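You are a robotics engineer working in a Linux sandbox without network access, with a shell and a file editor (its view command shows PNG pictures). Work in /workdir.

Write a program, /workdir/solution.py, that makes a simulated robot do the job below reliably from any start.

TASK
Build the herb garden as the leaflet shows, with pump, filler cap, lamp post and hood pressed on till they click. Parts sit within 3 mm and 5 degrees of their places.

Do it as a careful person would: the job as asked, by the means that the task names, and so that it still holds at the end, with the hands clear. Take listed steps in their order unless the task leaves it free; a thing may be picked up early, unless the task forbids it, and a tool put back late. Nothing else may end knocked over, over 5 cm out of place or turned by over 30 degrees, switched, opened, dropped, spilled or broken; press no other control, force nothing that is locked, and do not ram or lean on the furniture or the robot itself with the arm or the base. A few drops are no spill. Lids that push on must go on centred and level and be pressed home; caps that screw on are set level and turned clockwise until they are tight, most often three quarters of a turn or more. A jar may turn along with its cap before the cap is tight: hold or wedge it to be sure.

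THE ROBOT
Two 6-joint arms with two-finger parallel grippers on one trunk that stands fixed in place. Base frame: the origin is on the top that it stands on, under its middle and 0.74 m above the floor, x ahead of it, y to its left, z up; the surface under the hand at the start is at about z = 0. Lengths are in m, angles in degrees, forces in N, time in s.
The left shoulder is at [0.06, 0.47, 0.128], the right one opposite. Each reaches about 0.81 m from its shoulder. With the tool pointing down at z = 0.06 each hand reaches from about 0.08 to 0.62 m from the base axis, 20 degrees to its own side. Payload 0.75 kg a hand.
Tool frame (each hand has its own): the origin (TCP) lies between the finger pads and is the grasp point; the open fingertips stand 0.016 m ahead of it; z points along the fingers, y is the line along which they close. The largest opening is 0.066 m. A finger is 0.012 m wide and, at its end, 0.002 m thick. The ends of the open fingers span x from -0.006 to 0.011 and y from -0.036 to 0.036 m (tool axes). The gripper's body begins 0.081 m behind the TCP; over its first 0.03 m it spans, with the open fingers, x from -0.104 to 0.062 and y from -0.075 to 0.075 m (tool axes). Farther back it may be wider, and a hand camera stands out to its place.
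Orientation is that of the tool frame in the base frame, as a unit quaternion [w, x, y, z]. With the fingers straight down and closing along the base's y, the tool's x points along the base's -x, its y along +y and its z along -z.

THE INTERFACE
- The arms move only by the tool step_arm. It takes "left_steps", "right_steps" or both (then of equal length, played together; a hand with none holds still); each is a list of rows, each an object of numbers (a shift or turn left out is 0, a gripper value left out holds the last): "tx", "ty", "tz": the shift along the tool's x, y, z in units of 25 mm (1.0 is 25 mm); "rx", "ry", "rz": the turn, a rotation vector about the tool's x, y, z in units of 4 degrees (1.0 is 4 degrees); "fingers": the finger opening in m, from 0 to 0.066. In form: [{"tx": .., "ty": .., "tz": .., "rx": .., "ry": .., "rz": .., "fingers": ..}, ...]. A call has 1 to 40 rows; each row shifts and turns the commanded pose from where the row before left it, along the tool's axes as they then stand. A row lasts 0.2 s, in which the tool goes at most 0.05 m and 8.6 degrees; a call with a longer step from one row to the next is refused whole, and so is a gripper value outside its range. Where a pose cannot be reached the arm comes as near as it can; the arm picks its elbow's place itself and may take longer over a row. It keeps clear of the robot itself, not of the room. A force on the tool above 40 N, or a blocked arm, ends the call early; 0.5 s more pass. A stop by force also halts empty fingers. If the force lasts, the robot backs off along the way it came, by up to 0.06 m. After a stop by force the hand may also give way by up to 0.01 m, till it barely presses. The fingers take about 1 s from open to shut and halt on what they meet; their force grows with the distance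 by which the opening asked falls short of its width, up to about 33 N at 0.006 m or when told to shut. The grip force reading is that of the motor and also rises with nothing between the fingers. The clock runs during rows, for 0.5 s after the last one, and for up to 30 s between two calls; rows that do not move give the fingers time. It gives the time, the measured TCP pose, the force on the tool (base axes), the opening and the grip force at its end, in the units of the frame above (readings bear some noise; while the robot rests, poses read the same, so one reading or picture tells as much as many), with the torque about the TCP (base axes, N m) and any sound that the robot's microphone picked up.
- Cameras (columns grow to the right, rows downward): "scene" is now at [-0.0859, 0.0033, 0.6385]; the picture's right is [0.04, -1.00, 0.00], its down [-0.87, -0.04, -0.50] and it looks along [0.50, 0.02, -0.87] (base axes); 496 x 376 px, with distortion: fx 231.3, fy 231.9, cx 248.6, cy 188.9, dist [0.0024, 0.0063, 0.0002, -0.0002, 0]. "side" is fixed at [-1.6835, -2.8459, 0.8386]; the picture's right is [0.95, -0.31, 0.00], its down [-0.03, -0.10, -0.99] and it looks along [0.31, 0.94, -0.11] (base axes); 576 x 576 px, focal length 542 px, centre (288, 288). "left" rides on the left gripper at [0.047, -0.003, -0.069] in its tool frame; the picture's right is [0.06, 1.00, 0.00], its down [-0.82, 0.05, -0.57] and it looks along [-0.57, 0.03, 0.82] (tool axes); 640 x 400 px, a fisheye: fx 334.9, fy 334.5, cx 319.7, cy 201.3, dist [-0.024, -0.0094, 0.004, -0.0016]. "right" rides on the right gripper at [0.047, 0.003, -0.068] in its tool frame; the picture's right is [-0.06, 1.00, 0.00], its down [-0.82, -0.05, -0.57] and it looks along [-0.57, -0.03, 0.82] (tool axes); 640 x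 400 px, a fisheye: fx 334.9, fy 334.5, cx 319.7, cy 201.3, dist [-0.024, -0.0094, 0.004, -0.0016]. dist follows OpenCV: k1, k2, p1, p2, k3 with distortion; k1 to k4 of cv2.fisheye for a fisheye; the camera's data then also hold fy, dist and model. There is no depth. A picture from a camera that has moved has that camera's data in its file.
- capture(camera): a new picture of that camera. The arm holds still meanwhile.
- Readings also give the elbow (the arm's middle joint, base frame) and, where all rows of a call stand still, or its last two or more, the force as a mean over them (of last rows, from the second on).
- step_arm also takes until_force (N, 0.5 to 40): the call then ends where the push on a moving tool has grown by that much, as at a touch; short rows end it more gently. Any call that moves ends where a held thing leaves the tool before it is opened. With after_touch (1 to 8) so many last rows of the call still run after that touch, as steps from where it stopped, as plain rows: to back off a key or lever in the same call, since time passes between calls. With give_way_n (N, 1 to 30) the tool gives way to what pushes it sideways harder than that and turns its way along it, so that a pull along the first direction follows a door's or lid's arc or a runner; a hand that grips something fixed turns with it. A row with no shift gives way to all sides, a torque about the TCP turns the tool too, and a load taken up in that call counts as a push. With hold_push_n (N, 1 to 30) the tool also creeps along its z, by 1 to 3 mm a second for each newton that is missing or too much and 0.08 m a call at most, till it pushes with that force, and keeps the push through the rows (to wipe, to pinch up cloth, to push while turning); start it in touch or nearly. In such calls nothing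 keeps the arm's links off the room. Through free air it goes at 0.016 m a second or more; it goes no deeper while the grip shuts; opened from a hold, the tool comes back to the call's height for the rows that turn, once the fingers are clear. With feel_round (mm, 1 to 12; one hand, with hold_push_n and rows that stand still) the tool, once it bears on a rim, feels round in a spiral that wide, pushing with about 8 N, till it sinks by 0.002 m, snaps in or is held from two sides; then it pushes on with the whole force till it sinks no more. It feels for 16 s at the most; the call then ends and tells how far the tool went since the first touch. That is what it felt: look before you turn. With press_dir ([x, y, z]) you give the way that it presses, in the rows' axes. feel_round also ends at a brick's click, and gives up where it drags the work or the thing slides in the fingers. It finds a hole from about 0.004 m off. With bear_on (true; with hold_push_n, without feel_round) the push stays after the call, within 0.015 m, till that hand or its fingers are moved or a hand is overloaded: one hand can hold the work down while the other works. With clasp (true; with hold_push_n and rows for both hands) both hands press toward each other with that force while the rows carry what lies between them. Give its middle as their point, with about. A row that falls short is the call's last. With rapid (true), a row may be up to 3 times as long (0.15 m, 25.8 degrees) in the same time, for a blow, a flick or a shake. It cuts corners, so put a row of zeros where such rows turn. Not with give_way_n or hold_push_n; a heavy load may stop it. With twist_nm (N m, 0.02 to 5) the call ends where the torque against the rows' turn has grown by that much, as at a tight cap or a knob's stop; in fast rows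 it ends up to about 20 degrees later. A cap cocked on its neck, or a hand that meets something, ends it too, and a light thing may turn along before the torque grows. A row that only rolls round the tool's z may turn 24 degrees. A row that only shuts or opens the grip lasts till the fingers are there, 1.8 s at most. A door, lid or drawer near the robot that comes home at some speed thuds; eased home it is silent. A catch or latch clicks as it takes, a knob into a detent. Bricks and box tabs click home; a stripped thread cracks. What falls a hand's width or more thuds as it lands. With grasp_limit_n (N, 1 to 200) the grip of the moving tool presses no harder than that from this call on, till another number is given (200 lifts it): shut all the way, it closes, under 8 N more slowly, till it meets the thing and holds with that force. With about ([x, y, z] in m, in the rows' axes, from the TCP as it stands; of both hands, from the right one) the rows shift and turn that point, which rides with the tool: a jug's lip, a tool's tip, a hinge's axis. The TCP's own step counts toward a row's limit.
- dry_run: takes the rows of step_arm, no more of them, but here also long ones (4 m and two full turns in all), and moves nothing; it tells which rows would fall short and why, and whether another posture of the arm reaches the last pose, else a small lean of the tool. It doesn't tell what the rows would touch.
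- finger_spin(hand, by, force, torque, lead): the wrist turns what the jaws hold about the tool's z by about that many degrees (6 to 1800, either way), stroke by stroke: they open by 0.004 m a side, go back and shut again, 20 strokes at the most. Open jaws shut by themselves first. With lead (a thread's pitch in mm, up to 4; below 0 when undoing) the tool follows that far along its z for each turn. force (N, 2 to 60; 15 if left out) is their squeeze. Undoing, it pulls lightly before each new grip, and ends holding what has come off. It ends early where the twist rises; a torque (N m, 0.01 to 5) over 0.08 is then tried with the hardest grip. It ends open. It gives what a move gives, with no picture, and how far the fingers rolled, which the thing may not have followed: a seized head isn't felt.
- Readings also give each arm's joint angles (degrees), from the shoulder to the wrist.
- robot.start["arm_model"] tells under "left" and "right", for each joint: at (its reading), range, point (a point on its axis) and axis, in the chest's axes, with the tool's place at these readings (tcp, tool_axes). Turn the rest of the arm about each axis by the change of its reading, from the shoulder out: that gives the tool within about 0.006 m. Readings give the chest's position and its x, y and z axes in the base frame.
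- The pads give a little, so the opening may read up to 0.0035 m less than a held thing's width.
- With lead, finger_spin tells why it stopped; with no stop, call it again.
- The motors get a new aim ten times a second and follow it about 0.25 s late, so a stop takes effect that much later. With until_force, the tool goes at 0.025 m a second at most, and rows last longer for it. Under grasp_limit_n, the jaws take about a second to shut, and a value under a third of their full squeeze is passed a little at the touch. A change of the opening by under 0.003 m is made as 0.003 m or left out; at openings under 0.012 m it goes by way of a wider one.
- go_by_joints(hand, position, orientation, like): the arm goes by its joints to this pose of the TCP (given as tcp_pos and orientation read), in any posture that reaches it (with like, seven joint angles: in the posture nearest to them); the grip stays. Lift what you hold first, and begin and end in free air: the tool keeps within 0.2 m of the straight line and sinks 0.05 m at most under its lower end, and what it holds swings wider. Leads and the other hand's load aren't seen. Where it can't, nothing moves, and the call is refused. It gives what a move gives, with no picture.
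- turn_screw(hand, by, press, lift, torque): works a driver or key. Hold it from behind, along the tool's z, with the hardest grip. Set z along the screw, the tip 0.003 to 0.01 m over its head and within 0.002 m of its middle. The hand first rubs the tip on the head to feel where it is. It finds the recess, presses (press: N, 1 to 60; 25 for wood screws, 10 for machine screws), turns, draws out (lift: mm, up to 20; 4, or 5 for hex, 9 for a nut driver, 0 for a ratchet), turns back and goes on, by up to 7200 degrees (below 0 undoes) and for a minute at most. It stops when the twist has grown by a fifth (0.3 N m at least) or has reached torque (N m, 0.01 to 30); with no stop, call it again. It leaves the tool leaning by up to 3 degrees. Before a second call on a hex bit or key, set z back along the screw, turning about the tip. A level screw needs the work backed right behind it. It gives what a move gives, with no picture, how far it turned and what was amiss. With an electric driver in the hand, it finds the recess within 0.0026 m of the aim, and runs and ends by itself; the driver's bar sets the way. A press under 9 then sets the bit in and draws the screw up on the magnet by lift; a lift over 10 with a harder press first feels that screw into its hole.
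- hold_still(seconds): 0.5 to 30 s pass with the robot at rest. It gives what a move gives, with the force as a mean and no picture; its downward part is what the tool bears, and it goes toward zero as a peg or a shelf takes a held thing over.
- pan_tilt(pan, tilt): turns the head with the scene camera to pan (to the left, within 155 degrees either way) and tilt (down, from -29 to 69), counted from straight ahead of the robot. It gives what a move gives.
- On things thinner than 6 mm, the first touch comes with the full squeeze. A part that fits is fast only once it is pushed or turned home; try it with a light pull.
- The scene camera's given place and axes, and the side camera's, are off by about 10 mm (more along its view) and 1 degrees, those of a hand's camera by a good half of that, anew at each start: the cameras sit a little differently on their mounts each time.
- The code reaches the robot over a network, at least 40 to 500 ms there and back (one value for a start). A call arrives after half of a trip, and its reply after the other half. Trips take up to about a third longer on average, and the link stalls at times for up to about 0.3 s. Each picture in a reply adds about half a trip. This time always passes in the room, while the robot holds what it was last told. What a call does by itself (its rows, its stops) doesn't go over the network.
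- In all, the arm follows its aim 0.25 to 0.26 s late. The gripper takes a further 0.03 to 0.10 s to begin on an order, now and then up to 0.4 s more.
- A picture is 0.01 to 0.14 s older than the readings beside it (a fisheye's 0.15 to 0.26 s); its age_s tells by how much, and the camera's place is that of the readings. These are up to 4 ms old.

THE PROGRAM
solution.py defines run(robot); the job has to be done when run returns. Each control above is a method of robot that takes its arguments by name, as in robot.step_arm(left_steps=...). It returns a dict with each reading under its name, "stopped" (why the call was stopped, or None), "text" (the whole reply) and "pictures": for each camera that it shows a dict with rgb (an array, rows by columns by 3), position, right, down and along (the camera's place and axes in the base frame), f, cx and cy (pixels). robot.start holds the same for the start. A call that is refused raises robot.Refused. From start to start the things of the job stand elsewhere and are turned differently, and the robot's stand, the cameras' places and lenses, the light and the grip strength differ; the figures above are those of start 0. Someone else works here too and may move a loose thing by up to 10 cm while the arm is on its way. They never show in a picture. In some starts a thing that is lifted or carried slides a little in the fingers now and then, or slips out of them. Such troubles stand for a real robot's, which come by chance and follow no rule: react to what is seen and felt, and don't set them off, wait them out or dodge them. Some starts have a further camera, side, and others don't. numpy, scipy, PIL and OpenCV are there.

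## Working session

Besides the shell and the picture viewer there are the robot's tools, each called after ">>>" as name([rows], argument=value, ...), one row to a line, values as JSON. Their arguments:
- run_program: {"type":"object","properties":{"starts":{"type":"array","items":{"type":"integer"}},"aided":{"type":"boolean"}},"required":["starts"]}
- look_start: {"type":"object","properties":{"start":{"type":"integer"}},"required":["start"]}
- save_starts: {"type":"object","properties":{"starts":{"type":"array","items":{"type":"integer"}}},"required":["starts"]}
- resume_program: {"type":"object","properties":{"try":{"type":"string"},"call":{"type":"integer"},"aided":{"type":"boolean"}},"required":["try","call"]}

Start 0 reads:
t: 0.0
left_tcp_pos: [0.3298, 0.328, 0.2505]
left_orientation: [-0.004, 0.001, 1.0, 0.003]
left_ft_force: [0.7, -0.9, -0.1]
left_moment: [-0.02, -0.02, -0.01]
left_gripper_width: 0.0661
left_gripper_force: 0.0
left_joint angles: [27.8, -9.8, 0.0, 96.7, 0.0, 93.7, 27.6]
left_elbow: [0.0668, 0.4659, 0.434]
right_tcp_pos: [0.3003, -0.4696, 0.3263]
right_orientation: [-0.003, -0.002, 1.0, -0.001]
right_ft_force: [0.0, 0.5, 0.1]
right_moment: [0.02, 0.0, -0.02]
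right_gripper_width: 0.0661
right_gripper_force: 0.0
right_joint angles: [0.1, -19.2, 0.0, 90.8, -0.1, 109.0, -0.2]
right_elbow: [0.017, -0.4701, 0.4308]
chest position: [-0.0, 0.0001, 0.128]
chest axes: [[1.0, 0.0, 0.0], [0.0, 1.0, 0.0], [0.0, 0.0, 1.0]]
head pan, tilt: [2.6, 60.0]
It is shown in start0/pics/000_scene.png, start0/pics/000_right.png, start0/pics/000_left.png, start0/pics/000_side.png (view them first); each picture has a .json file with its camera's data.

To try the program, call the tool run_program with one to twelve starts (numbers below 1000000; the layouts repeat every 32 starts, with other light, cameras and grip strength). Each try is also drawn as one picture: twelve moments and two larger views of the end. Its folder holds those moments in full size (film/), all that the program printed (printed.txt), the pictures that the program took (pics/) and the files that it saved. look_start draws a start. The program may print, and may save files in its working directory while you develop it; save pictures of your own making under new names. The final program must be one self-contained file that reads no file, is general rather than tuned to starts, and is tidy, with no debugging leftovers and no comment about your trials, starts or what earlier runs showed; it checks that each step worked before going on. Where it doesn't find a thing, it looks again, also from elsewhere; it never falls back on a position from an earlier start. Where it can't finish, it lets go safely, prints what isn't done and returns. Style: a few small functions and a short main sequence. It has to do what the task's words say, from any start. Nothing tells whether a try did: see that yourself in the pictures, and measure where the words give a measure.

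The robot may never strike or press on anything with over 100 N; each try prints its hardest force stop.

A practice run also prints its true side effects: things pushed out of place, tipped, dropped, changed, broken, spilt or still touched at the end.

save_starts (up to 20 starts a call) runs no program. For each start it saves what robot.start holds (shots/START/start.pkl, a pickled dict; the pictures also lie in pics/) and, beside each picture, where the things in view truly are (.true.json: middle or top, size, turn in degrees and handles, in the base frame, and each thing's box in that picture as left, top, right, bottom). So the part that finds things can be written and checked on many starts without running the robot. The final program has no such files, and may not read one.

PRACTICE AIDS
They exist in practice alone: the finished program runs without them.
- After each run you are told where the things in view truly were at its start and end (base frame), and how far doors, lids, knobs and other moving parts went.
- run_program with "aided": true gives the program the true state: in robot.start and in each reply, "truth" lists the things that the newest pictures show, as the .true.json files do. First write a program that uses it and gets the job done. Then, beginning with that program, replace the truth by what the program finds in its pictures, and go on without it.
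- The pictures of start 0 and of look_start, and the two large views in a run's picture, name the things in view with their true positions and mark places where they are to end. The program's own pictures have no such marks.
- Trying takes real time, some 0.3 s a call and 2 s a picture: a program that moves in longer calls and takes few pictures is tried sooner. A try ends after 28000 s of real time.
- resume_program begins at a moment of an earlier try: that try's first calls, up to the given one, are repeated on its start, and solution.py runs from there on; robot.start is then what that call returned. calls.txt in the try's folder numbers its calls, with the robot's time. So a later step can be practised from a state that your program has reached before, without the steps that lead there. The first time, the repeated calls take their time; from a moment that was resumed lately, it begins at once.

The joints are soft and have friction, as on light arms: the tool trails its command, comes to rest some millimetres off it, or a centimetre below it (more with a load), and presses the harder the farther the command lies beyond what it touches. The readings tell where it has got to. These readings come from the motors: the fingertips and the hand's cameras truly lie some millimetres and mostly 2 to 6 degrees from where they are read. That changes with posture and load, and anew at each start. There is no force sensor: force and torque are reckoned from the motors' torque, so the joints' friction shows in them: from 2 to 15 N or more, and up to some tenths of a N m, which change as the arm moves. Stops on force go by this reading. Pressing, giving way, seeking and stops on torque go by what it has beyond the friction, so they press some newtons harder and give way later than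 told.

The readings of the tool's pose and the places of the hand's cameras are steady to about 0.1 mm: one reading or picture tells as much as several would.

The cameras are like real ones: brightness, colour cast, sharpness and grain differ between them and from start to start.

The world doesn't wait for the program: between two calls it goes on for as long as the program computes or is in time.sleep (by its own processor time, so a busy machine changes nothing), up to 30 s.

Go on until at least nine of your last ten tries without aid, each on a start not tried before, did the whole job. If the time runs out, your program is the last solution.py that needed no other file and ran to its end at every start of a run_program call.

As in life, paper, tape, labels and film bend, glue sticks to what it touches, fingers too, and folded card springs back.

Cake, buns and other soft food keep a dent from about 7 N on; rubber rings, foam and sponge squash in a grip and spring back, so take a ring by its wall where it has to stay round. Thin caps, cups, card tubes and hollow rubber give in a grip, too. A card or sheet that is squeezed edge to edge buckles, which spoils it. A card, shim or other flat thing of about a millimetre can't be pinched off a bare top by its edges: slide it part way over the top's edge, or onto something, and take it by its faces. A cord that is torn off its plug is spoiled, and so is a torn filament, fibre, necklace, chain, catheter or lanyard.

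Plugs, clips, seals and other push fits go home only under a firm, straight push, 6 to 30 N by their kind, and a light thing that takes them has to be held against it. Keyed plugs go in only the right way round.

```bash
cd /workdir; ls -laR . | head -50; for f in start0/pics/*.json; do echo $f; cat $f; echo; done; nproc; free -g; python3 -c "import cv2, scipy, numpy, sys; print(cv2.__version__, scipy.__version__, numpy.__version__, sys.version)"; pip list 2>/dev/null
```

```text
.:
total 16
drwxr-xr-x  4 agent agent 4096 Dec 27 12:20 .
drwxr-xr-x 22 root  root  4096 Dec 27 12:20 ..
drwxr-xr-x  2 agent agent 4096 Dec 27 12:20 pics
drwxr-xr-x  3 agent agent 4096 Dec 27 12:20 start0

./pics:
total 8
drwxr-xr-x 2 agent agent 4096 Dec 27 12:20 .
drwxr-xr-x 4 agent agent 4096 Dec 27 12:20 ..

./start0:
total 12
drwxr-xr-x 3 agent agent 4096 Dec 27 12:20 .
drwxr-xr-x 4 agent agent 4096 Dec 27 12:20 ..
drwxr-xr-x 2 agent agent 4096 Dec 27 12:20 pics

./start0/pics:
total 1448
drwxr-xr-x 2 agent agent   4096 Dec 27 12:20 .
drwxr-xr-x 3 agent agent   4096 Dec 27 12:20 ..
-rw-r--r-- 1 agent agent    273 Jan  1  1970 000_left.json
-rw-r--r-- 1 agent agent 377382 Jan  1  1970 000_left.png
-rw-r--r-- 1 agent agent    275 Jan  1  1970 000_right.json
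-rw-r--r-- 1 agent agent 315918 Jan  1  1970 000_right.png
-rw-r--r-- 1 agent agent    276 Jan  1  1970 000_scene.json
-rw-r--r-- 1 agent agent 282934 Jan  1  1970 000_scene.png
-rw-r--r-- 1 agent agent    200 Jan  1  1970 000_side.json
-rw-r--r-- 1 agent agent 470697 Jan  1  1970 000_side.png
start0/pics/000_left.json
{"position": [0.2845, 0.3241, 0.319], "right": [-0.0588, 0.9983, 0.0048], "down": [0.8214, 0.0456, 0.5684], "along": [0.5673, 0.0373, -0.8227], "f": 334.9, "cx": 319.7, "cy": 201.3, "fy": 334.5, "dist": [-0.024, -0.0094, 0.004, -0.0016], "model": "fisheye", "age_s": 0.231}
start0/pics/000_right.json
{"position": [0.2529, -0.4674, 0.3948], "right": [0.0564, 0.9984, -0.0022], "down": [0.8211, -0.0451, 0.569], "along": [0.568, -0.0339, -0.8223], "f": 334.9, "cx": 319.7, "cy": 201.3, "fy": 334.5, "dist": [-0.024, -0.0094, 0.004, -0.0016], "model": "fisheye", "age_s": 0.182}
start0/pics/000_scene.json
{"position": [-0.0859, 0.0033, 0.6385], "right": [0.0446, -0.999, 0.0], "down": [-0.8653, -0.0386, -0.4997], "along": [0.4992, 0.0223, -0.8662], "f": 231.3, "cx": 248.6, "cy": 188.9, "fy": 231.9, "dist": [0.0024, 0.0063, 0.0002, -0.0002, 0], "model": "radial", "age_s": 0.112}
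start0/pics/000_side.json
{"position": [-1.6835, -2.8459, 0.8386], "right": [0.9499, -0.3125, 0.0], "down": [-0.0331, -0.1005, -0.9944], "along": [0.3108, 0.9446, -0.1058], "f": 542.4, "cx": 288.0, "cy": 288.0, "age_s": 0.114}
2
               total        used        free      shared  buff/cache   available
Mem:               3           0           3           0           0           3
Swap:              0           0           0
4.12.0 1.16.1 2.3.5 3.13.15 (main, Aug  5 2026, 12:25:43) [GCC 15.3.0]
```

View /workdir/start0/pics/000_scene.png

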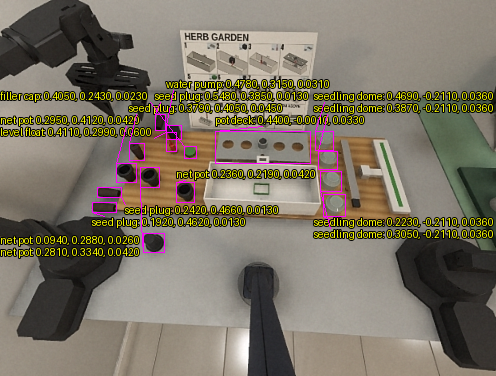

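View /workdir/start0/pics/000_right.png

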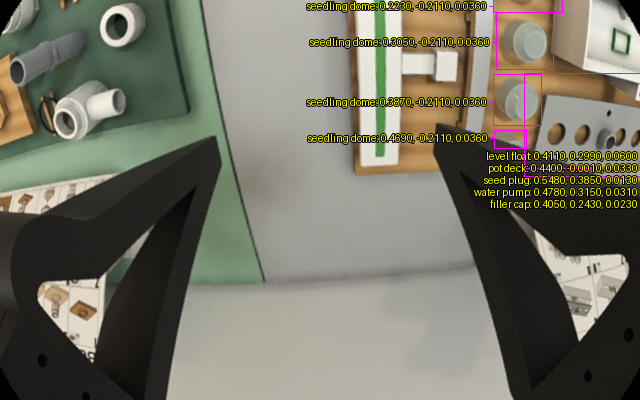

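View /workdir/start0/pics/000_left.png

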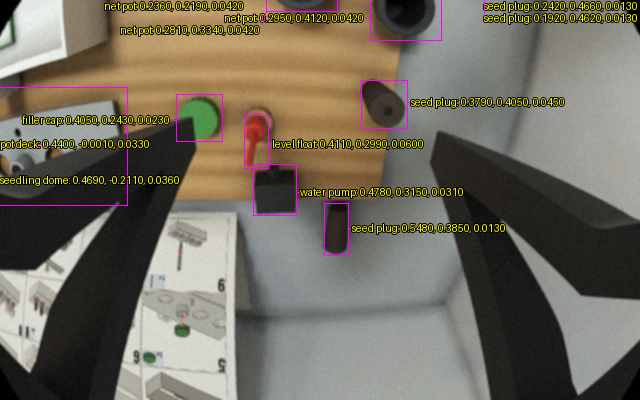

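View /workdir/start0/pics/000_side.png

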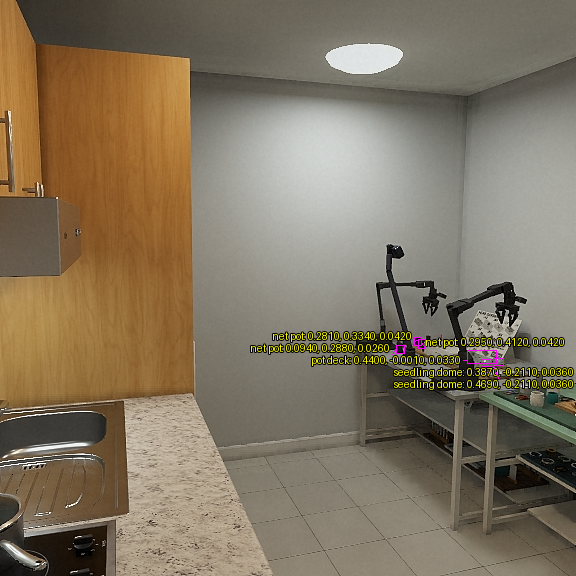

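>>> save_starts(starts=[0,1,2,3,4,5,6,7,8,9,10,11,12,13,14,15])

```text
shots/0: start.pkl, pics/000_scene.true.json, pics/000_right.true.json, pics/000_left.true.json, pics/000_side.true.json
shots/1: start.pkl, pics/000_scene.true.json, pics/000_right.true.json, pics/000_left.true.json, pics/000_side.true.json
shots/2: start.pkl, pics/000_scene.true.json, pics/000_right.true.json, pics/000_left.true.json, pics/000_side.true.json
shots/3: start.pkl, pics/000_scene.true.json, pics/000_right.true.json, pics/000_left.true.json, pics/000_side.true.json
shots/4: start.pkl, pics/000_scene.true.json, pics/000_right.true.json, pics/000_left.true.json, pics/000_side.true.json
shots/5: start.pkl, pics/000_scene.true.json, pics/000_right.true.json, pics/000_left.true.json, pics/000_side.true.json
shots/6: start.pkl, pics/000_scene.true.json, pics/000_right.true.json, pics/000_left.true.json, pics/000_side.true.json
shots/7: start.pkl, pics/000_scene.true.json, pics/000_right.true.json, pics/000_left.true.json, pics/000_side.true.json
shots/8: start.pkl, pics/000_scene.true.json, pics/000_right.true.json, pics/000_left.true.json, pics/000_side.true.json
shots/9: start.pkl, pics/000_scene.true.json, pics/000_right.true.json, pics/000_left.true.json, pics/000_side.true.json
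shots/10: start.pkl, pics/000_scene.true.json, pics/000_right.true.json, pics/000_left.true.json, pics/000_side.true.json
shots/11: start.pkl, pics/000_scene.true.json, pics/000_right.true.json, pics/000_left.true.json, pics/000_side.true.json
shots/12: start.pkl, pics/000_scene.true.json, pics/000_right.true.json, pics/000_left.true.json, pics/000_side.true.json
shots/13: start.pkl, pics/000_scene.true.json, pics/000_right.true.json, pics/000_left.true.json, pics/000_side.true.json
shots/14: start.pkl, pics/000_scene.true.json, pics/000_right.true.json, pics/000_left.true.json, pics/000_side.true.json
shots/15: start.pkl, pics/000_scene.true.json, pics/000_right.true.json, pics/000_left.true.json, pics/000_side.true.json
```

```bash
cd /workdir; ls -R shots/0; cat shots/0/pics/000_scene.true.json; python3 -c "
import pickle
d=pickle.load(open('shots/0/start.pkl','rb'))
for k,v in d.items():
    if k=='pictures':
        for c,p in v.items(): print(c,{a:(b.shape if hasattr(b,'shape') else b) for a,b in p.items()})
    else: print(k,':',v)
"
```

```text
shots/0:
pics
start.pkl

shots/0/pics:
000_left.json
000_left.png
000_left.true.json
000_right.json
000_right.png
000_right.true.json
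000_scene.json
000_scene.png
000_scene.true.json
000_side.json
000_side.png
000_side.true.json
{"time_s": 0.0, "things": [{"name": "level float", "centre": [0.411, 0.299, 0.06], "size": [0.018, 0.018, 0.088], "yaw": -90.0, "tilt": 0, "foot_top_z": [0.016, 0.104], "box": [166, 132, 176, 151]}, {"name": "pot deck", "centre": [0.44, -0.001, 0.033], "size": [0.31, 0.124, 0.034], "yaw": -90.0, "tilt": 0, "foot_top_z": [0.016, 0.05], "box": [215, 131, 310, 163]}, {"name": "net pot", "centre": [0.236, 0.219, 0.042], "size": [0.047, 0.047, 0.051], "yaw": -90.0, "tilt": 0, "foot_top_z": [0.016, 0.067], "box": [176, 182, 194, 202]}, {"name": "seed plug", "centre": [0.242, 0.466, 0.013], "size": [0.029, 0.029, 0.058], "yaw": 163.0, "tilt": 86, "foot_top_z": [-0.007, 0.033], "box": [97, 187, 121, 197]}, {"name": "seedling dome", "centre": [0.223, -0.211, 0.036], "size": [0.054, 0.054, 0.04], "yaw": -90.0, "tilt": 0, "foot_top_z": [0.016, 0.056], "box": [323, 194, 345, 216]}, {"name": "net pot", "centre": [0.094, 0.288, 0.026], "size": [0.047, 0.047, 0.051], "yaw": 91.0, "tilt": 180, "foot_top_z": [0.0, 0.051], "box": [143, 233, 164, 252]}, {"name": "seed plug", "centre": [0.192, 0.462, 0.013], "size": [0.029, 0.029, 0.058], "yaw": 164.0, "tilt": 86, "foot_top_z": [-0.007, 0.033], "box": [92, 202, 116, 212]}, {"name": "seedling dome", "centre": [0.305, -0.211, 0.036], "size": [0.054, 0.054, 0.04], "yaw": -90.0, "tilt": 0, "foot_top_z": [0.016, 0.056], "box": [320, 171, 341, 191]}, {"name": "net pot", "centre": [0.295, 0.412, 0.042], "size": [0.047, 0.047, 0.051], "yaw": -103.0, "tilt": 0, "foot_top_z": [0.016, 0.067], "box": [116, 163, 136, 182]}, {"name": "seed plug", "centre": [0.379, 0.405, 0.045], "size": [0.029, 0.029, 0.058], "yaw": 23.0, "tilt": 0, "foot_top_z": [0.016, 0.074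], "box": [129, 143, 144, 160]}, {"name": "seedling dome", "centre": [0.387, -0.211, 0.036], "size": [0.054, 0.054, 0.04], "yaw": -90.0, "tilt": 0, "foot_top_z": [0.016, 0.056], "box": [318, 151, 337, 169]}, {"name": "net pot", "centre": [0.281, 0.334, 0.042], "size": [0.047, 0.047, 0.051], "yaw": 30.0, "tilt": 0, "foot_top_z": [0.016, 0.067], "box": [140, 167, 159, 187]}, {"name": "seed plug", "centre": [0.548, 0.385, 0.013], "size": [0.029, 0.029, 0.058], "yaw": -91.0, "tilt": 86, "foot_top_z": [-0.007, 0.033], "box": [155, 114, 165, 130]}, {"name": "seedling dome", "centre": [0.469, -0.211, 0.036], "size": [0.054, 0.054, 0.04], "yaw": -90.0, "tilt": 0, "foot_top_z": [0.016, 0.056], "box": [315, 131, 333, 150]}, {"name": "water pump", "centre": [0.478, 0.315, 0.031], "size": [0.04, 0.03, 0.046], "yaw": -88.0, "tilt": 90, "foot_top_z": [0.016, 0.046], "box": [166, 125, 181, 139]}, {"name": "filler cap", "centre": [0.405, 0.243, 0.023], "size": [0.039, 0.039, 0.014], "yaw": 123.0, "tilt": 0, "foot_top_z": [0.016, 0.03], "box": [184, 146, 196, 158]}]}stopped : None
text : t: 0.0
left_tcp_pos: [0.3298, 0.328, 0.2505]
left_orientation: [-0.004, 0.001, 1.0, 0.003]
left_ft_force: [0.7, -0.9, -0.1]
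left_moment: [-0.02, -0.02, -0.01]
left_gripper_width: 0.0661
left_gripper_force: 0.0
left_joint angles: [27.8, -9.8, 0.0, 96.7, 0.0, 93.7, 27.6]
left_elbow: [0.0668, 0.4659, 0.434]
right_tcp_pos: [0.3003, -0.4696, 0.3263]
right_orientation: [-0.003, -0.002, 1.0, -0.001]
right_ft_force: [0.0, 0.5, 0.1]
right_moment: [0.02, 0.0, -0.02]
right_gripper_width: 0.0661
right_gripper_force: 0.0
right_joint angles: [0.1, -19.2, 0.0, 90.8, -0.1, 109.0, -0.2]
right_elbow: [0.017, -0.4701, 0.4308]
chest position: [-0.0, 0.0001, 0.128]
chest axes: [[1.0, 0.0, 0.0], [0.0, 1.0, 0.0], [0.0, 0.0, 1.0]]
head pan, tilt: [2.6, 60.0]
t : 0.0
left_tcp_pos : [0.3298, 0.328, 0.2505]
left_orientation : [-0.004, 0.001, 1.0, 0.003]
left_ft_force : [0.7, -0.9, -0.1]
left_moment : [-0.02, -0.02, -0.01]
left_gripper_width : 0.0661
left_gripper_force : 0.0
left_joint angles : [27.8, -9.8, 0.0, 96.7, 0.0, 93.7, 27.6]
left_elbow : [0.0668, 0.4659, 0.434]
right_tcp_pos : [0.3003, -0.4696, 0.3263]
right_orientation : [-0.003, -0.002, 1.0, -0.001]
right_ft_force : [0.0, 0.5, 0.1]
right_moment : [0.02, 0.0, -0.02]
right_gripper_width : 0.0661
right_gripper_force : 0.0
right_joint angles : [0.1, -19.2, 0.0, 90.8, -0.1, 109.0, -0.2]
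right_elbow : [0.017, -0.4701, 0.4308]
chest position : [-0.0, 0.0001, 0.128]
chest axes : [[1.0, 0.0, 0.0], [0.0, 1.0, 0.0], [0.0, 0.0, 1.0]]
head pan, tilt : [2.6, 60.0]
scene {'position': (3,), 'right': (3,), 'down': (3,), 'along': (3,), 'f': 231.3, 'cx': 248.6, 'cy': 188.9, 'fy': 231.9, 'dist': (5,), 'model': 'radial', 'age_s': 0.112, 'rgb': (376, 496, 3)}
right {'position': (3,), 'right': (3,), 'down': (3,), 'along': (3,), 'f': 334.9, 'cx': 319.7, 'cy': 201.3, 'fy': 334.5, 'dist': (4,), 'model': 'fisheye', 'age_s': 0.182, 'rgb': (400, 640, 3)}
left {'position': (3,), 'right': (3,), 'down': (3,), 'along': (3,), 'f': 334.9, 'cx': 319.7, 'cy': 201.3, 'fy': 334.5, 'dist': (4,), 'model': 'fisheye', 'age_s': 0.231, 'rgb': (400, 640, 3)}
side {'position': (3,), 'right': (3,), 'down': (3,), 'along': (3,), 'f': 542.4, 'cx': 288.0, 'cy': 288.0, 'age_s': 0.114, 'rgb': (576, 576, 3)}
arm_model : {'left': {'at': [27.76, -9.8, 0.0, 96.71, 0.01, 93.7, 27.65], 'range': [[-175.0, 175.0], [-104.0, 70.0], [0.0, 0.0], [2.0, 178.0], [-175.0, 175.0], [-105.0, 126.0], [-175.0, 175.0]], 'point': [[0.06, 0.47, -0.048], [0.06, 0.47, 0.0], [0.06, 0.47, 0.0], [0.0668, 0.4664, 0.3058], [0.2435, 0.3734, 0.3166], [0.3318, 0.3269, 0.322], [0.3309, 0.3274, 0.2172]], 'axis': [[0.0, 0.0, -1.0], [0.4658, 0.8849, 0.0], [0.0, 0.0, 0.0], [0.4658, 0.8849, 0.0], [-0.8836, 0.4651, -0.0539], [0.4658, 0.8849, -0.0002], [0.0094, -0.0048, 0.9999]], 'slides': [False, False, False, False, False, False, False], 'tcp': [0.33, 0.3279, 0.1222], 'tool_axes': [[-1.0, 0.0012, 0.0087], [0.0012, 1.0, 0.0048], [-0.0086, 0.0048, -1.0]]}, 'right': {'at': [0.11, -19.24, 0.0, 90.76, -0.08, 108.97, -0.16], 'range': [[-175.0, 175.0], [-104.0, 70.0], [0.0, 0.0], [2.0, 178.0], [-175.0, 175.0], [-105.0, 126.0], [-175.0, 175.0]], 'point':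 [[0.06, -0.47, -0.048], [0.06, -0.47, 0.0], [0.06, -0.47, 0.0], [0.0173, -0.4701, 0.3029], [0.207, -0.4697, 0.3663], [0.3019, -0.4695, 0.398], [0.301, -0.4697, 0.2933]], 'axis': [[0.0, 0.0, 1.0], [-0.0019, 1.0, 0.0], [0.0, 0.0, 0.0], [-0.0019, 1.0, 0.0], [0.9484, 0.0018, 0.3171], [-0.0014, 1.0, -0.0013], [-0.0084, -0.0013, -1.0]], 'slides': [False, False, False, False, False, False, False], 'tcp': [0.3003, -0.4698, 0.1983], 'tool_axes': [[-1.0, -0.0034, 0.0076], [-0.0034, 1.0, -0.0013], [-0.0076, -0.0013, -1.0]]}}
```

>>> save_starts(starts=[16,17,18,19,20,21,22,23,24,25,26,27,28,29,30,31])

```text
shots/16: start.pkl, pics/000_scene.true.json, pics/000_right.true.json, pics/000_left.true.json, pics/000_side.true.json
shots/17: start.pkl, pics/000_scene.true.json, pics/000_right.true.json, pics/000_left.true.json, pics/000_side.true.json
shots/18: start.pkl, pics/000_scene.true.json, pics/000_right.true.json, pics/000_left.true.json, pics/000_side.true.json
shots/19: start.pkl, pics/000_scene.true.json, pics/000_right.true.json, pics/000_left.true.json, pics/000_side.true.json
shots/20: start.pkl, pics/000_scene.true.json, pics/000_right.true.json, pics/000_left.true.json, pics/000_side.true.json
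shots/21: start.pkl, pics/000_scene.true.json, pics/000_right.true.json, pics/000_left.true.json, pics/000_side.true.json
shots/22: start.pkl, pics/000_scene.true.json, pics/000_right.true.json, pics/000_left.true.json, pics/000_side.true.json
shots/23: start.pkl, pics/000_scene.true.json, pics/000_right.true.json, pics/000_left.true.json, pics/000_side.true.json
shots/24: start.pkl, pics/000_scene.true.json, pics/000_right.true.json, pics/000_left.true.json, pics/000_side.true.json
shots/25: start.pkl, pics/000_scene.true.json, pics/000_right.true.json, pics/000_left.true.json, pics/000_side.true.json
shots/26: start.pkl, pics/000_scene.true.json, pics/000_right.true.json, pics/000_left.true.json, pics/000_side.true.json
shots/27: start.pkl, pics/000_scene.true.json, pics/000_right.true.json, pics/000_left.true.json, pics/000_side.true.json
shots/28: start.pkl, pics/000_scene.true.json, pics/000_right.true.json, pics/000_left.true.json, pics/000_side.true.json
shots/29: start.pkl, pics/000_scene.true.json, pics/000_right.true.json, pics/000_left.true.json, pics/000_side.true.json
shots/30: start.pkl, pics/000_scene.true.json, pics/000_right.true.json, pics/000_left.true.json, pics/000_side.true.json
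shots/31: start.pkl, pics/000_scene.true.json, pics/000_right.true.json, pics/000_left.true.json, pics/000_side.true.json
```

```bash
cd /workdir; mkdir -p tmp; python3 -c "
import pickle, cv2, numpy as np
ims=[]
for s in range(32):
    d=pickle.load(open(f'shots/{s}/start.pkl','rb'))
    im=d['pictures']['scene']['rgb'][:,:,::-1].copy()
    if s==0: cv2.imwrite('tmp/s0.png',cv2.resize(im[20:280,60:440],None,fx=4,fy=4,interpolation=cv2.INTER_CUBIC))
    cv2.putText(im,str(s),(5,20),0,0.7,(0,255,255),2)
    ims.append(im)
for k in range(0,32,12):
    a=ims[k:k+12]
    while len(a)<12: a.append(a[0]*0)
    cv2.imwrite(f'tmp/m{k}.png',np.vstack([np.hstack(a[i:i+4]) for i in (0,4,8)]))
"
```

```text
(no output)
```

View /workdir/tmp/s0.png

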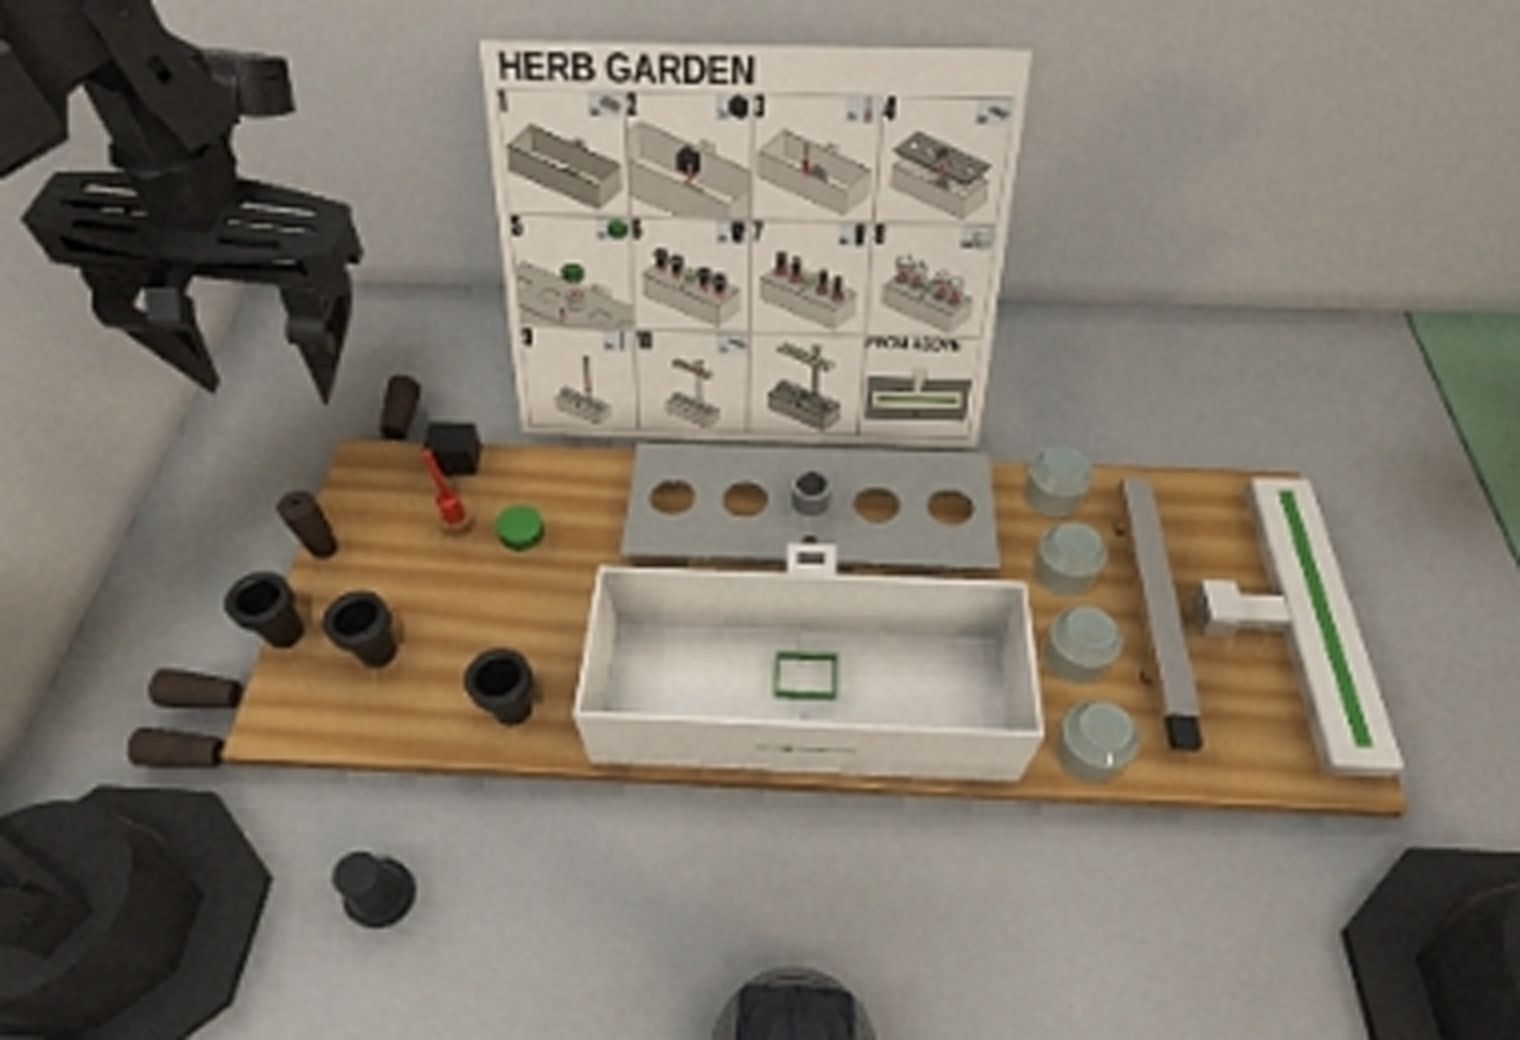

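View /workdir/tmp/m0.png

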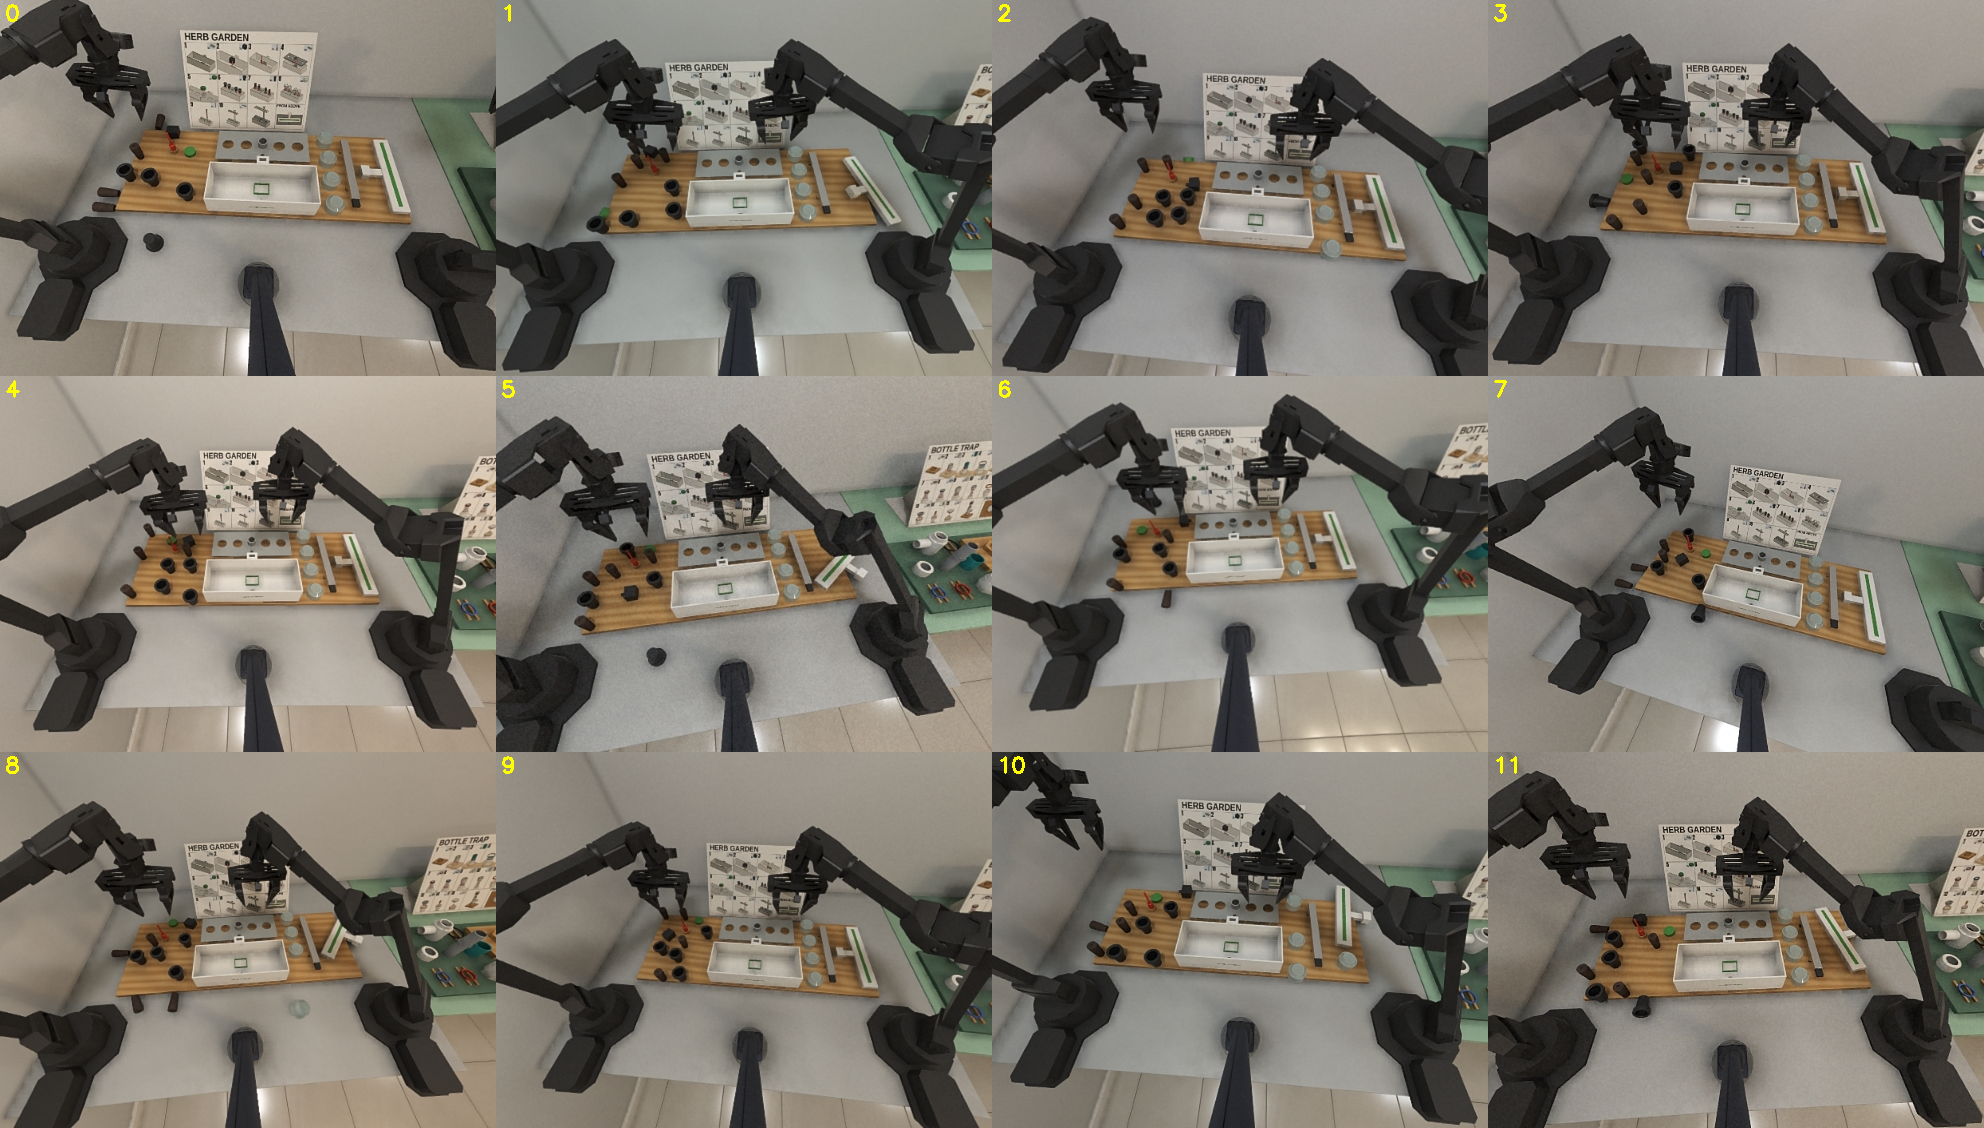

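```bash
cd /workdir; python3 -c "
import json,glob
for s in range(32):
    th={}
    for f in glob.glob(f'shots/{s}/pics/*.true.json'):
        for t in json.load(open(f))['things']:
            th[(t['name'],tuple(t.get('centre',t.get('top',[]))))]=t
    print('---',s)
    names=sorted(set(k[0] for k in th))
    for n in names:
        print('  ',n, th[[k for k in th if k[0]==n][0]]['size'] if s<2 else '', ' | '.join('%.3f %.3f %.3f y%d t%d'%(*t['centre'],t['yaw'],t['tilt']) for k,t in th.items() if k[0]==n))
" | head -150
```

```text
--- 0
   filler cap [0.039, 0.039, 0.014] 0.405 0.243 0.023 y123 t0
   level float [0.018, 0.018, 0.088] 0.411 0.299 0.060 y-90 t0
   net pot [0.047, 0.047, 0.051] 0.236 0.219 0.042 y-90 t0 | 0.094 0.288 0.026 y91 t180 | 0.295 0.412 0.042 y-103 t0 | 0.281 0.334 0.042 y30 t0
   pot deck [0.31, 0.124, 0.034] 0.440 -0.001 0.033 y-90 t0
   seed plug [0.029, 0.029, 0.058] 0.242 0.466 0.013 y163 t86 | 0.192 0.462 0.013 y164 t86 | 0.379 0.405 0.045 y23 t0 | 0.548 0.385 0.013 y-91 t86
   seedling dome [0.054, 0.054, 0.04] 0.223 -0.211 0.036 y-90 t0 | 0.305 -0.211 0.036 y-90 t0 | 0.387 -0.211 0.036 y-90 t0 | 0.469 -0.211 0.036 y-90 t0
   water pump [0.04, 0.03, 0.046] 0.478 0.315 0.031 y-88 t90
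--- 1
   filler cap [0.039, 0.039, 0.014] 0.252 0.438 0.018 y153 t40
   level float [0.018, 0.018, 0.088] 0.411 0.299 0.060 y-90 t0
   net pot [0.047, 0.047, 0.051] 0.235 0.201 0.042 y-134 t0 | 0.212 0.333 0.042 y-58 t0 | 0.321 0.219 0.042 y-90 t0 | 0.195 0.420 0.042 y-38 t0
   pot deck [0.31, 0.124, 0.034] 0.440 -0.001 0.033 y-90 t0
   seed plug [0.029, 0.029, 0.058] 0.358 0.403 0.045 y4 t0 | 0.440 0.362 0.045 y-102 t0 | 0.504 0.388 0.045 y65 t0 | 0.466 0.270 0.045 y167 t0
   seedling dome [0.054, 0.054, 0.04] 0.223 -0.211 0.036 y-90 t0 | 0.305 -0.211 0.036 y-90 t0 | 0.387 -0.211 0.036 y-90 t0 | 0.469 -0.211 0.036 y-90 t0
   water pump [0.04, 0.03, 0.046] 0.495 0.334 0.031 y-114 t90
--- 2
   filler cap  0.515 0.268 0.018 y139 t40
   level float  0.411 0.299 0.060 y-90 t0
   net pot  0.252 0.229 0.042 y5 t0 | 0.236 0.299 0.042 y-90 t0 | 0.321 0.219 0.042 y-90 t0 | 0.310 0.295 0.042 y85 t0
   pot deck  0.440 -0.001 0.033 y-90 t0
   seed plug  0.216 0.409 0.045 y-136 t0 | 0.464 0.326 0.045 y149 t0 | 0.290 0.382 0.045 y57 t0 | 0.443 0.409 0.045 y-93 t0
   seedling dome  0.191 -0.216 0.036 y72 t0 | 0.305 -0.211 0.036 y-90 t0 | 0.387 -0.211 0.036 y-90 t0 | 0.469 -0.211 0.036 y-90 t0
   water pump  0.385 0.222 0.031 y-172 t90
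--- 3
   filler cap  0.367 0.398 0.023 y31 t0
   level float  0.411 0.299 0.060 y-90 t0
   net pot  0.318 0.215 0.042 y84 t0 | 0.277 0.455 0.019 y178 t78 | 0.479 0.198 0.042 y86 t0 | 0.500 0.382 0.042 y78 t0
   pot deck  0.440 -0.001 0.033 y-90 t0
   seed plug  0.248 0.309 0.045 y120 t0 | 0.362 0.319 0.045 y142 t0 | 0.193 0.369 0.045 y39 t0 | 0.441 0.379 0.045 y-90 t0
   seedling dome  0.223 -0.211 0.036 y-90 t0 | 0.305 -0.211 0.036 y-90 t0 | 0.387 -0.211 0.036 y-90 t0 | 0.469 -0.211 0.036 y-90 t0
   water pump  0.423 0.237 0.031 y92 t90
--- 4
   filler cap  0.461 0.325 0.023 y-61 t0
   level float  0.411 0.299 0.060 y-90 t0
   net pot  0.197 0.199 0.042 y111 t0 | 0.236 0.299 0.042 y-90 t0 | 0.321 0.219 0.042 y-90 t0 | 0.321 0.299 0.042 y-90 t0
   pot deck  0.440 -0.001 0.033 y-90 t0
   seed plug  0.220 0.409 0.045 y48 t0 | 0.393 0.244 0.045 y-70 t0 | 0.379 0.418 0.045 y8 t0 | 0.496 0.415 0.045 y-163 t0
   seedling dome  0.223 -0.211 0.036 y-90 t0 | 0.305 -0.211 0.036 y-90 t0 | 0.387 -0.211 0.036 y-90 t0 | 0.469 -0.211 0.036 y-90 t0
   water pump  0.445 0.248 0.031 y-60 t90
--- 5
   filler cap  0.474 0.259 0.023 y-90 t0
   level float  0.411 0.299 0.060 y-90 t0
   net pot  0.092 0.207 0.026 y137 t180 | 0.275 0.410 0.042 y127 t0 | 0.321 0.219 0.042 y-90 t0 | 0.459 0.323 0.042 y88 t0
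   pot deck  0.440 -0.001 0.033 y-90 t0
   seed plug  0.201 0.401 0.045 y155 t0 | 0.354 0.421 0.045 y132 t0 | 0.422 0.241 0.045 y22 t0 | 0.375 0.358 0.045 y-123 t0
   seedling dome  0.223 -0.211 0.036 y-90 t0 | 0.305 -0.211 0.036 y-90 t0 | 0.399 -0.209 0.036 y83 t0 | 0.469 -0.211 0.036 y-90 t0
   water pump  0.293 0.302 0.031 y-177 t90
--- 6
   filler cap  0.436 0.367 0.023 y-35 t0
   level float  0.411 0.299 0.060 y-90 t0
   net pot  0.236 0.219 0.042 y-90 t0 | 0.303 0.399 0.042 y-160 t0 | 0.318 0.266 0.042 y17 t0 | 0.604 0.343 0.026 y-19 t180
   pot deck  0.440 -0.001 0.033 y-90 t0
   seed plug  0.190 0.394 0.045 y-180 t0 | 0.146 0.233 0.013 y-95 t86 | 0.363 0.423 0.045 y-91 t0 | 0.379 0.246 0.045 y-102 t0
   seedling dome  0.223 -0.211 0.036 y-90 t0 | 0.305 -0.211 0.036 y-90 t0 | 0.387 -0.211 0.036 y-90 t0 | 0.469 -0.211 0.036 y-90 t0
   water pump  0.467 0.193 0.031 y3 t90
--- 7
   filler cap  0.406 0.279 0.023 y90 t0
   level float  0.411 0.349 0.060 y-90 t0
   net pot  0.159 0.209 0.019 y86 t79 | 0.466 0.376 0.042 y58 t0 | 0.256 0.246 0.042 y168 t0 | 0.272 0.416 0.042 y9 t0
   pot deck  0.440 0.049 0.033 y-90 t0
   seed plug  0.272 0.510 0.013 y20 t85 | 0.191 0.524 0.013 y180 t86 | 0.330 0.424 0.045 y-99 t0 | 0.381 0.447 0.045 y89 t0
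   seedling dome  0.223 -0.161 0.036 y-90 t0 | 0.305 -0.161 0.036 y-90 t0 | 0.387 -0.161 0.036 y-90 t0 | 0.469 -0.161 0.036 y-90 t0
   water pump  0.348 0.362 0.031 y146 t90
--- 8
   filler cap  0.493 0.281 0.023 y-7 t0
   level float  0.411 0.299 0.060 y-90 t0
   net pot  0.236 0.219 0.042 y-90 t0 | 0.312 0.368 0.042 y-87 t0 | 0.375 0.206 0.042 y108 t0 | 0.321 0.299 0.042 y-90 t0
   pot deck  0.440 -0.001 0.033 y-90 t0
   seed plug  0.360 0.463 0.013 y-178 t85 | 0.150 0.228 0.013 y74 t86 | 0.389 0.336 0.045 y-6 t0 | 0.156 0.349 0.013 y-56 t86
   seedling dome  0.093 -0.182 0.026 y73 t126 | 0.305 -0.211 0.036 y-90 t0 | 0.387 -0.211 0.036 y-90 t0 | 0.469 -0.211 0.036 y-90 t0
   water pump  0.482 0.201 0.031 y63 t90
--- 9
   filler cap  0.474 0.259 0.023 y-90 t0
   level float  0.411 0.299 0.060 y-90 t0
   net pot  0.199 0.257 0.042 y73 t0 | 0.273 0.293 0.042 y15 t0 | 0.391 0.201 0.042 y80 t0 | 0.299 0.361 0.042 y-84 t0
   pot deck  0.440 -0.001 0.033 y-90 t0
   seed plug  0.190 0.324 0.045 y132 t0 | 0.484 0.322 0.045 y54 t0 | 0.336 0.284 0.045 y148 t0 | 0.483 0.412 0.045 y-57 t0
   seedling dome  0.223 -0.211 0.036 y-90 t0 | 0.305 -0.211 0.036 y-90 t0 | 0.387 -0.211 0.036 y-90 t0 | 0.469 -0.211 0.036 y-90 t0
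   water pump  0.381 0.367 0.031 y151 t90
--- 10
   filler cap  0.460 0.345 0.023 y0 t0
   level float  0.411 0.349 0.060 y-90 t0
   net pot  0.200 0.276 0.042 y-89 t0 | 0.208 0.392 0.042 y113 t0 | 0.390 0.266 0.042 y-126 t0 | 0.318 0.340 0.042 y-2 t0
   pot deck  0.440 0.049 0.033 y-90 t0
   seed plug  0.322 0.510 0.013 y-8 t85 | 0.313 0.408 0.045 y-133 t0 | 0.384 0.407 0.045 y44 t0 | 0.217 0.460 0.045 y-91 t0
   seedling dome  0.194 -0.156 0.036 y10 t0 | 0.305 -0.161 0.036 y-90 t0 | 0.244 -0.313 0.036 y81 t0 | 0.469 -0.161 0.036 y-90 t0
   water pump  0.493 0.243 0.031 y-179 t90
--- 11
   filler cap  0.423 0.208 0.023 y-140 t0
   level float  0.411 0.299 0.060 y-90 t0
   net pot  0.158 0.251 0.019 y109 t79 | 0.376 0.374 0.042 y34 t0 | 0.188 0.371 0.042 y51 t0 | 0.298 0.362 0.042 y47 t0
   pot deck  0.440 -0.001 0.033 y-90 t0
   seed plug  0.257 0.425 0.045 y-4 t0 | 0.195 0.306 0.045 y-66 t0 | 0.452 0.462 0.013 y164 t86 | 0.364 0.243 0.045 y-98 t0
   seedling dome  0.223 -0.211 0.036 y-90 t0 | 0.305 -0.211 0.036 y-90 t0 | 0.387 -0.211 0.036 y-90 t0 | 0.469 -0.211 0.036 y-90 t0
   water pump  0.478 0.318 0.031 y94 t90
--- 12
   filler cap  0.497 0.290 0.023 y139 t0
   level float  0.411 0.299 0.060 y-90 t0
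   net pot  0.404 0.243 0.042 y114 t0 | 0.249 0.263 0.042 y-5 t0 | 0.210 0.335 0.042 y36 t0 | 0.379 0.354 0.042 y96 t0
   pot deck  0.440 -0.001 0.033 y-90 t0
   seed plug  0.249 0.418 0.045 y-42 t0 | 0.452 0.373 0.045 y151 t0 | 0.357 0.422 0.045 y125 t0 | 0.544 0.412 0.013 y98 t85
   seedling dome  0.223 -0.211 0.036 y-90 t0 | 0.305 -0.211 0.036 y-90 t0 | 0.387 -0.211 0.036 y-90 t0 | 0.469 -0.211 0.036 y-90 t0
   water pump  0.480 0.190 0.031 y-172 t90
--- 13
   filler cap  0.368 0.296 0.023 y-7 t0
   level float  0.411 0.299 0.060 y-90 t0
   net pot  0.258 0.204 0.042 y-10 t0 | 0.256 0.291 0.042 y-123 t0 | 0.321 0.219 0.042 y-90 t0 | 0.370 0.367 0.042 y-91 t0
   pot deck  0.440 -0.001 0.033 y-90 t0
   seed plug  0.212 0.361 0.045 y24 t0 | 0.214 0.420 0.045 y159 t0 | 0.445 0.463 0.013 y-2 t85 | 0.453 0.332 0.045 y-115 t0
   seedling dome  0.223 -0.211 0.036 y-90 t0 | 0.305 -0.211 0.036 y-90 t0 | 0.387 -0.211 0.036 y-90 t0 | 0.469 -0.211 0.036 y-90 t0
   water pump  0.287 0.380 0.031 y-82 t90
--- 14
   filler cap  0.500 0.278 0.023 y-88 t0
   level float  0.411 0.299 0.060 y-90 t0
   net pot  0.236 0.219 0.042 y-90 t0 | 0.216 0.348 0.042 y77 t0 | 0.306 0.197 0.042 y-98 t0 | 0.469 0.458 0.020 y-11 t78
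   pot deck  0.431 0.061 0.033 y-91 t0
   seed plug  0.311 0.426 0.045 y-79 t0 | 0.360 0.291 0.045 y158 t0 | 0.310 0.368 0.045 y123 t0 | 0.481 0.353 0.045 y-59 t0
   seedling dome  0.223 -0.211 0.036 y-90 t0 | 0.305 -0.211 0.036 y-90 t0 | 0.387 -0.211 0.036 y-90 t0 | 0.469 -0.211 0.036 y-90 t0
   water pump  0.501 0.417 0.031 y-5 t90
--- 15
   filler cap  0.481 0.278 0.023 y21 t0
   level float  0.411 0.299 0.060 y-90 t0
   net pot  0.209 0.402 0.042 y6 t0 | 0.224 0.291 0.042 y82 t0 | 0.383 0.231 0.042 y9 t0 | 0.427 0.357 0.042 y-22 t0
   pot deck  0.440 -0.001 0.033 y-90 t0
   seed plug  0.311 0.231 0.045 y-80 t0 | 0.337 0.374 0.045 y26 t0 | 0.453 0.193 0.045 y-38 t0 | 0.357 0.464 0.013 y-163 t86
   seedling dome  0.223 -0.211 0.036 y-90 t0 | 0.305 -0.211 0.036 y-90 t0 | 0.394 -0.204 0.036 y-68 t0 | 0.469 -0.211 0.036 y-90 t0
   water pump  0.504 0.402 0.031 y42 t90
--- 16
   filler cap  0.391 0.220 0.023 y-172 t0
   level float  0.411 0.299 0.060 y-90 t0
   net pot  0.211 0.211 0.042 y124 t0 | 0.196 0.290 0.042 y119 t0 | 0.309 0.203 0.042 y132 t0 | 0.310 0.418 0.042 y-21 t0
   pot deck  0.440 -0.001 0.033 y-90 t0
   seed plug  0.339 0.349 0.045 y-26 t0 | 0.286 0.356 0.045 y8 t0 | 0.358 0.291 0.045 y151 t0 | 0.237 0.384 0.045 y-138 t0
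   seedling dome  0.223 -0.211 0.036 y-90 t0 | 0.305 -0.211 0.036 y-90 t0 | 0.387 -0.211 0.036 y-90 t0 | 0.469 -0.211 0.036 y-90 t0
   water pump  0.472 0.317 0.031 y-14 t90
--- 17
   filler cap  0.474 0.259 0.023 y-90 t0
   level float  0.411 0.299 0.060 y-90 t0
   net pot  0.159 0.172 0.020 y92 t77 | 0.091 0.294 0.026 y63 t180 | 0.339 0.195 0.042 y177 t0 | 0.487 0.197 0.042 y20 t0
   pot deck  0.440 -0.001 0.033 y-90 t0
   seed plug  0.302 0.393 0.045 y121 t0 | 0.307 0.308 0.045 y92 t0 | 0.425 0.418 0.045 y66 t0 | 0.540 0.358 0.013 y-94 t86
   seedling dome  0.223 -0.211 0.036 y-90 t0 | 0.305 -0.211 0.036 y-90 t0 | 0.387 -0.211 0.036 y-90 t0 | 0.469 -0.211 0.036 y-90 t0
   water pump  0.440 0.350 0.031 y155 t90
--- 18
   filler cap  0.490 0.330 0.023 y111 t0
   level float  0.411 0.299 0.060 y-90 t0
   net pot  0.252 0.201 0.042 y78 t0 | 0.204 0.283 0.042 y-103 t0 | 0.334 0.229 0.042 y10 t0 | 0.298 0.296 0.042 y-86 t0
   pot deck  0.440 -0.001 0.033 y-90 t0
   seed plug  0.271 0.375 0.045 y140 t0 | 0.425 0.347 0.045 y116 t0 | 0.490 0.421 0.045 y158 t0 | 0.372 0.320 0.045 y-84 t0Exception ignored on flushing sys.stdout:
BrokenPipeError: [Errno 32] Broken pipe
```

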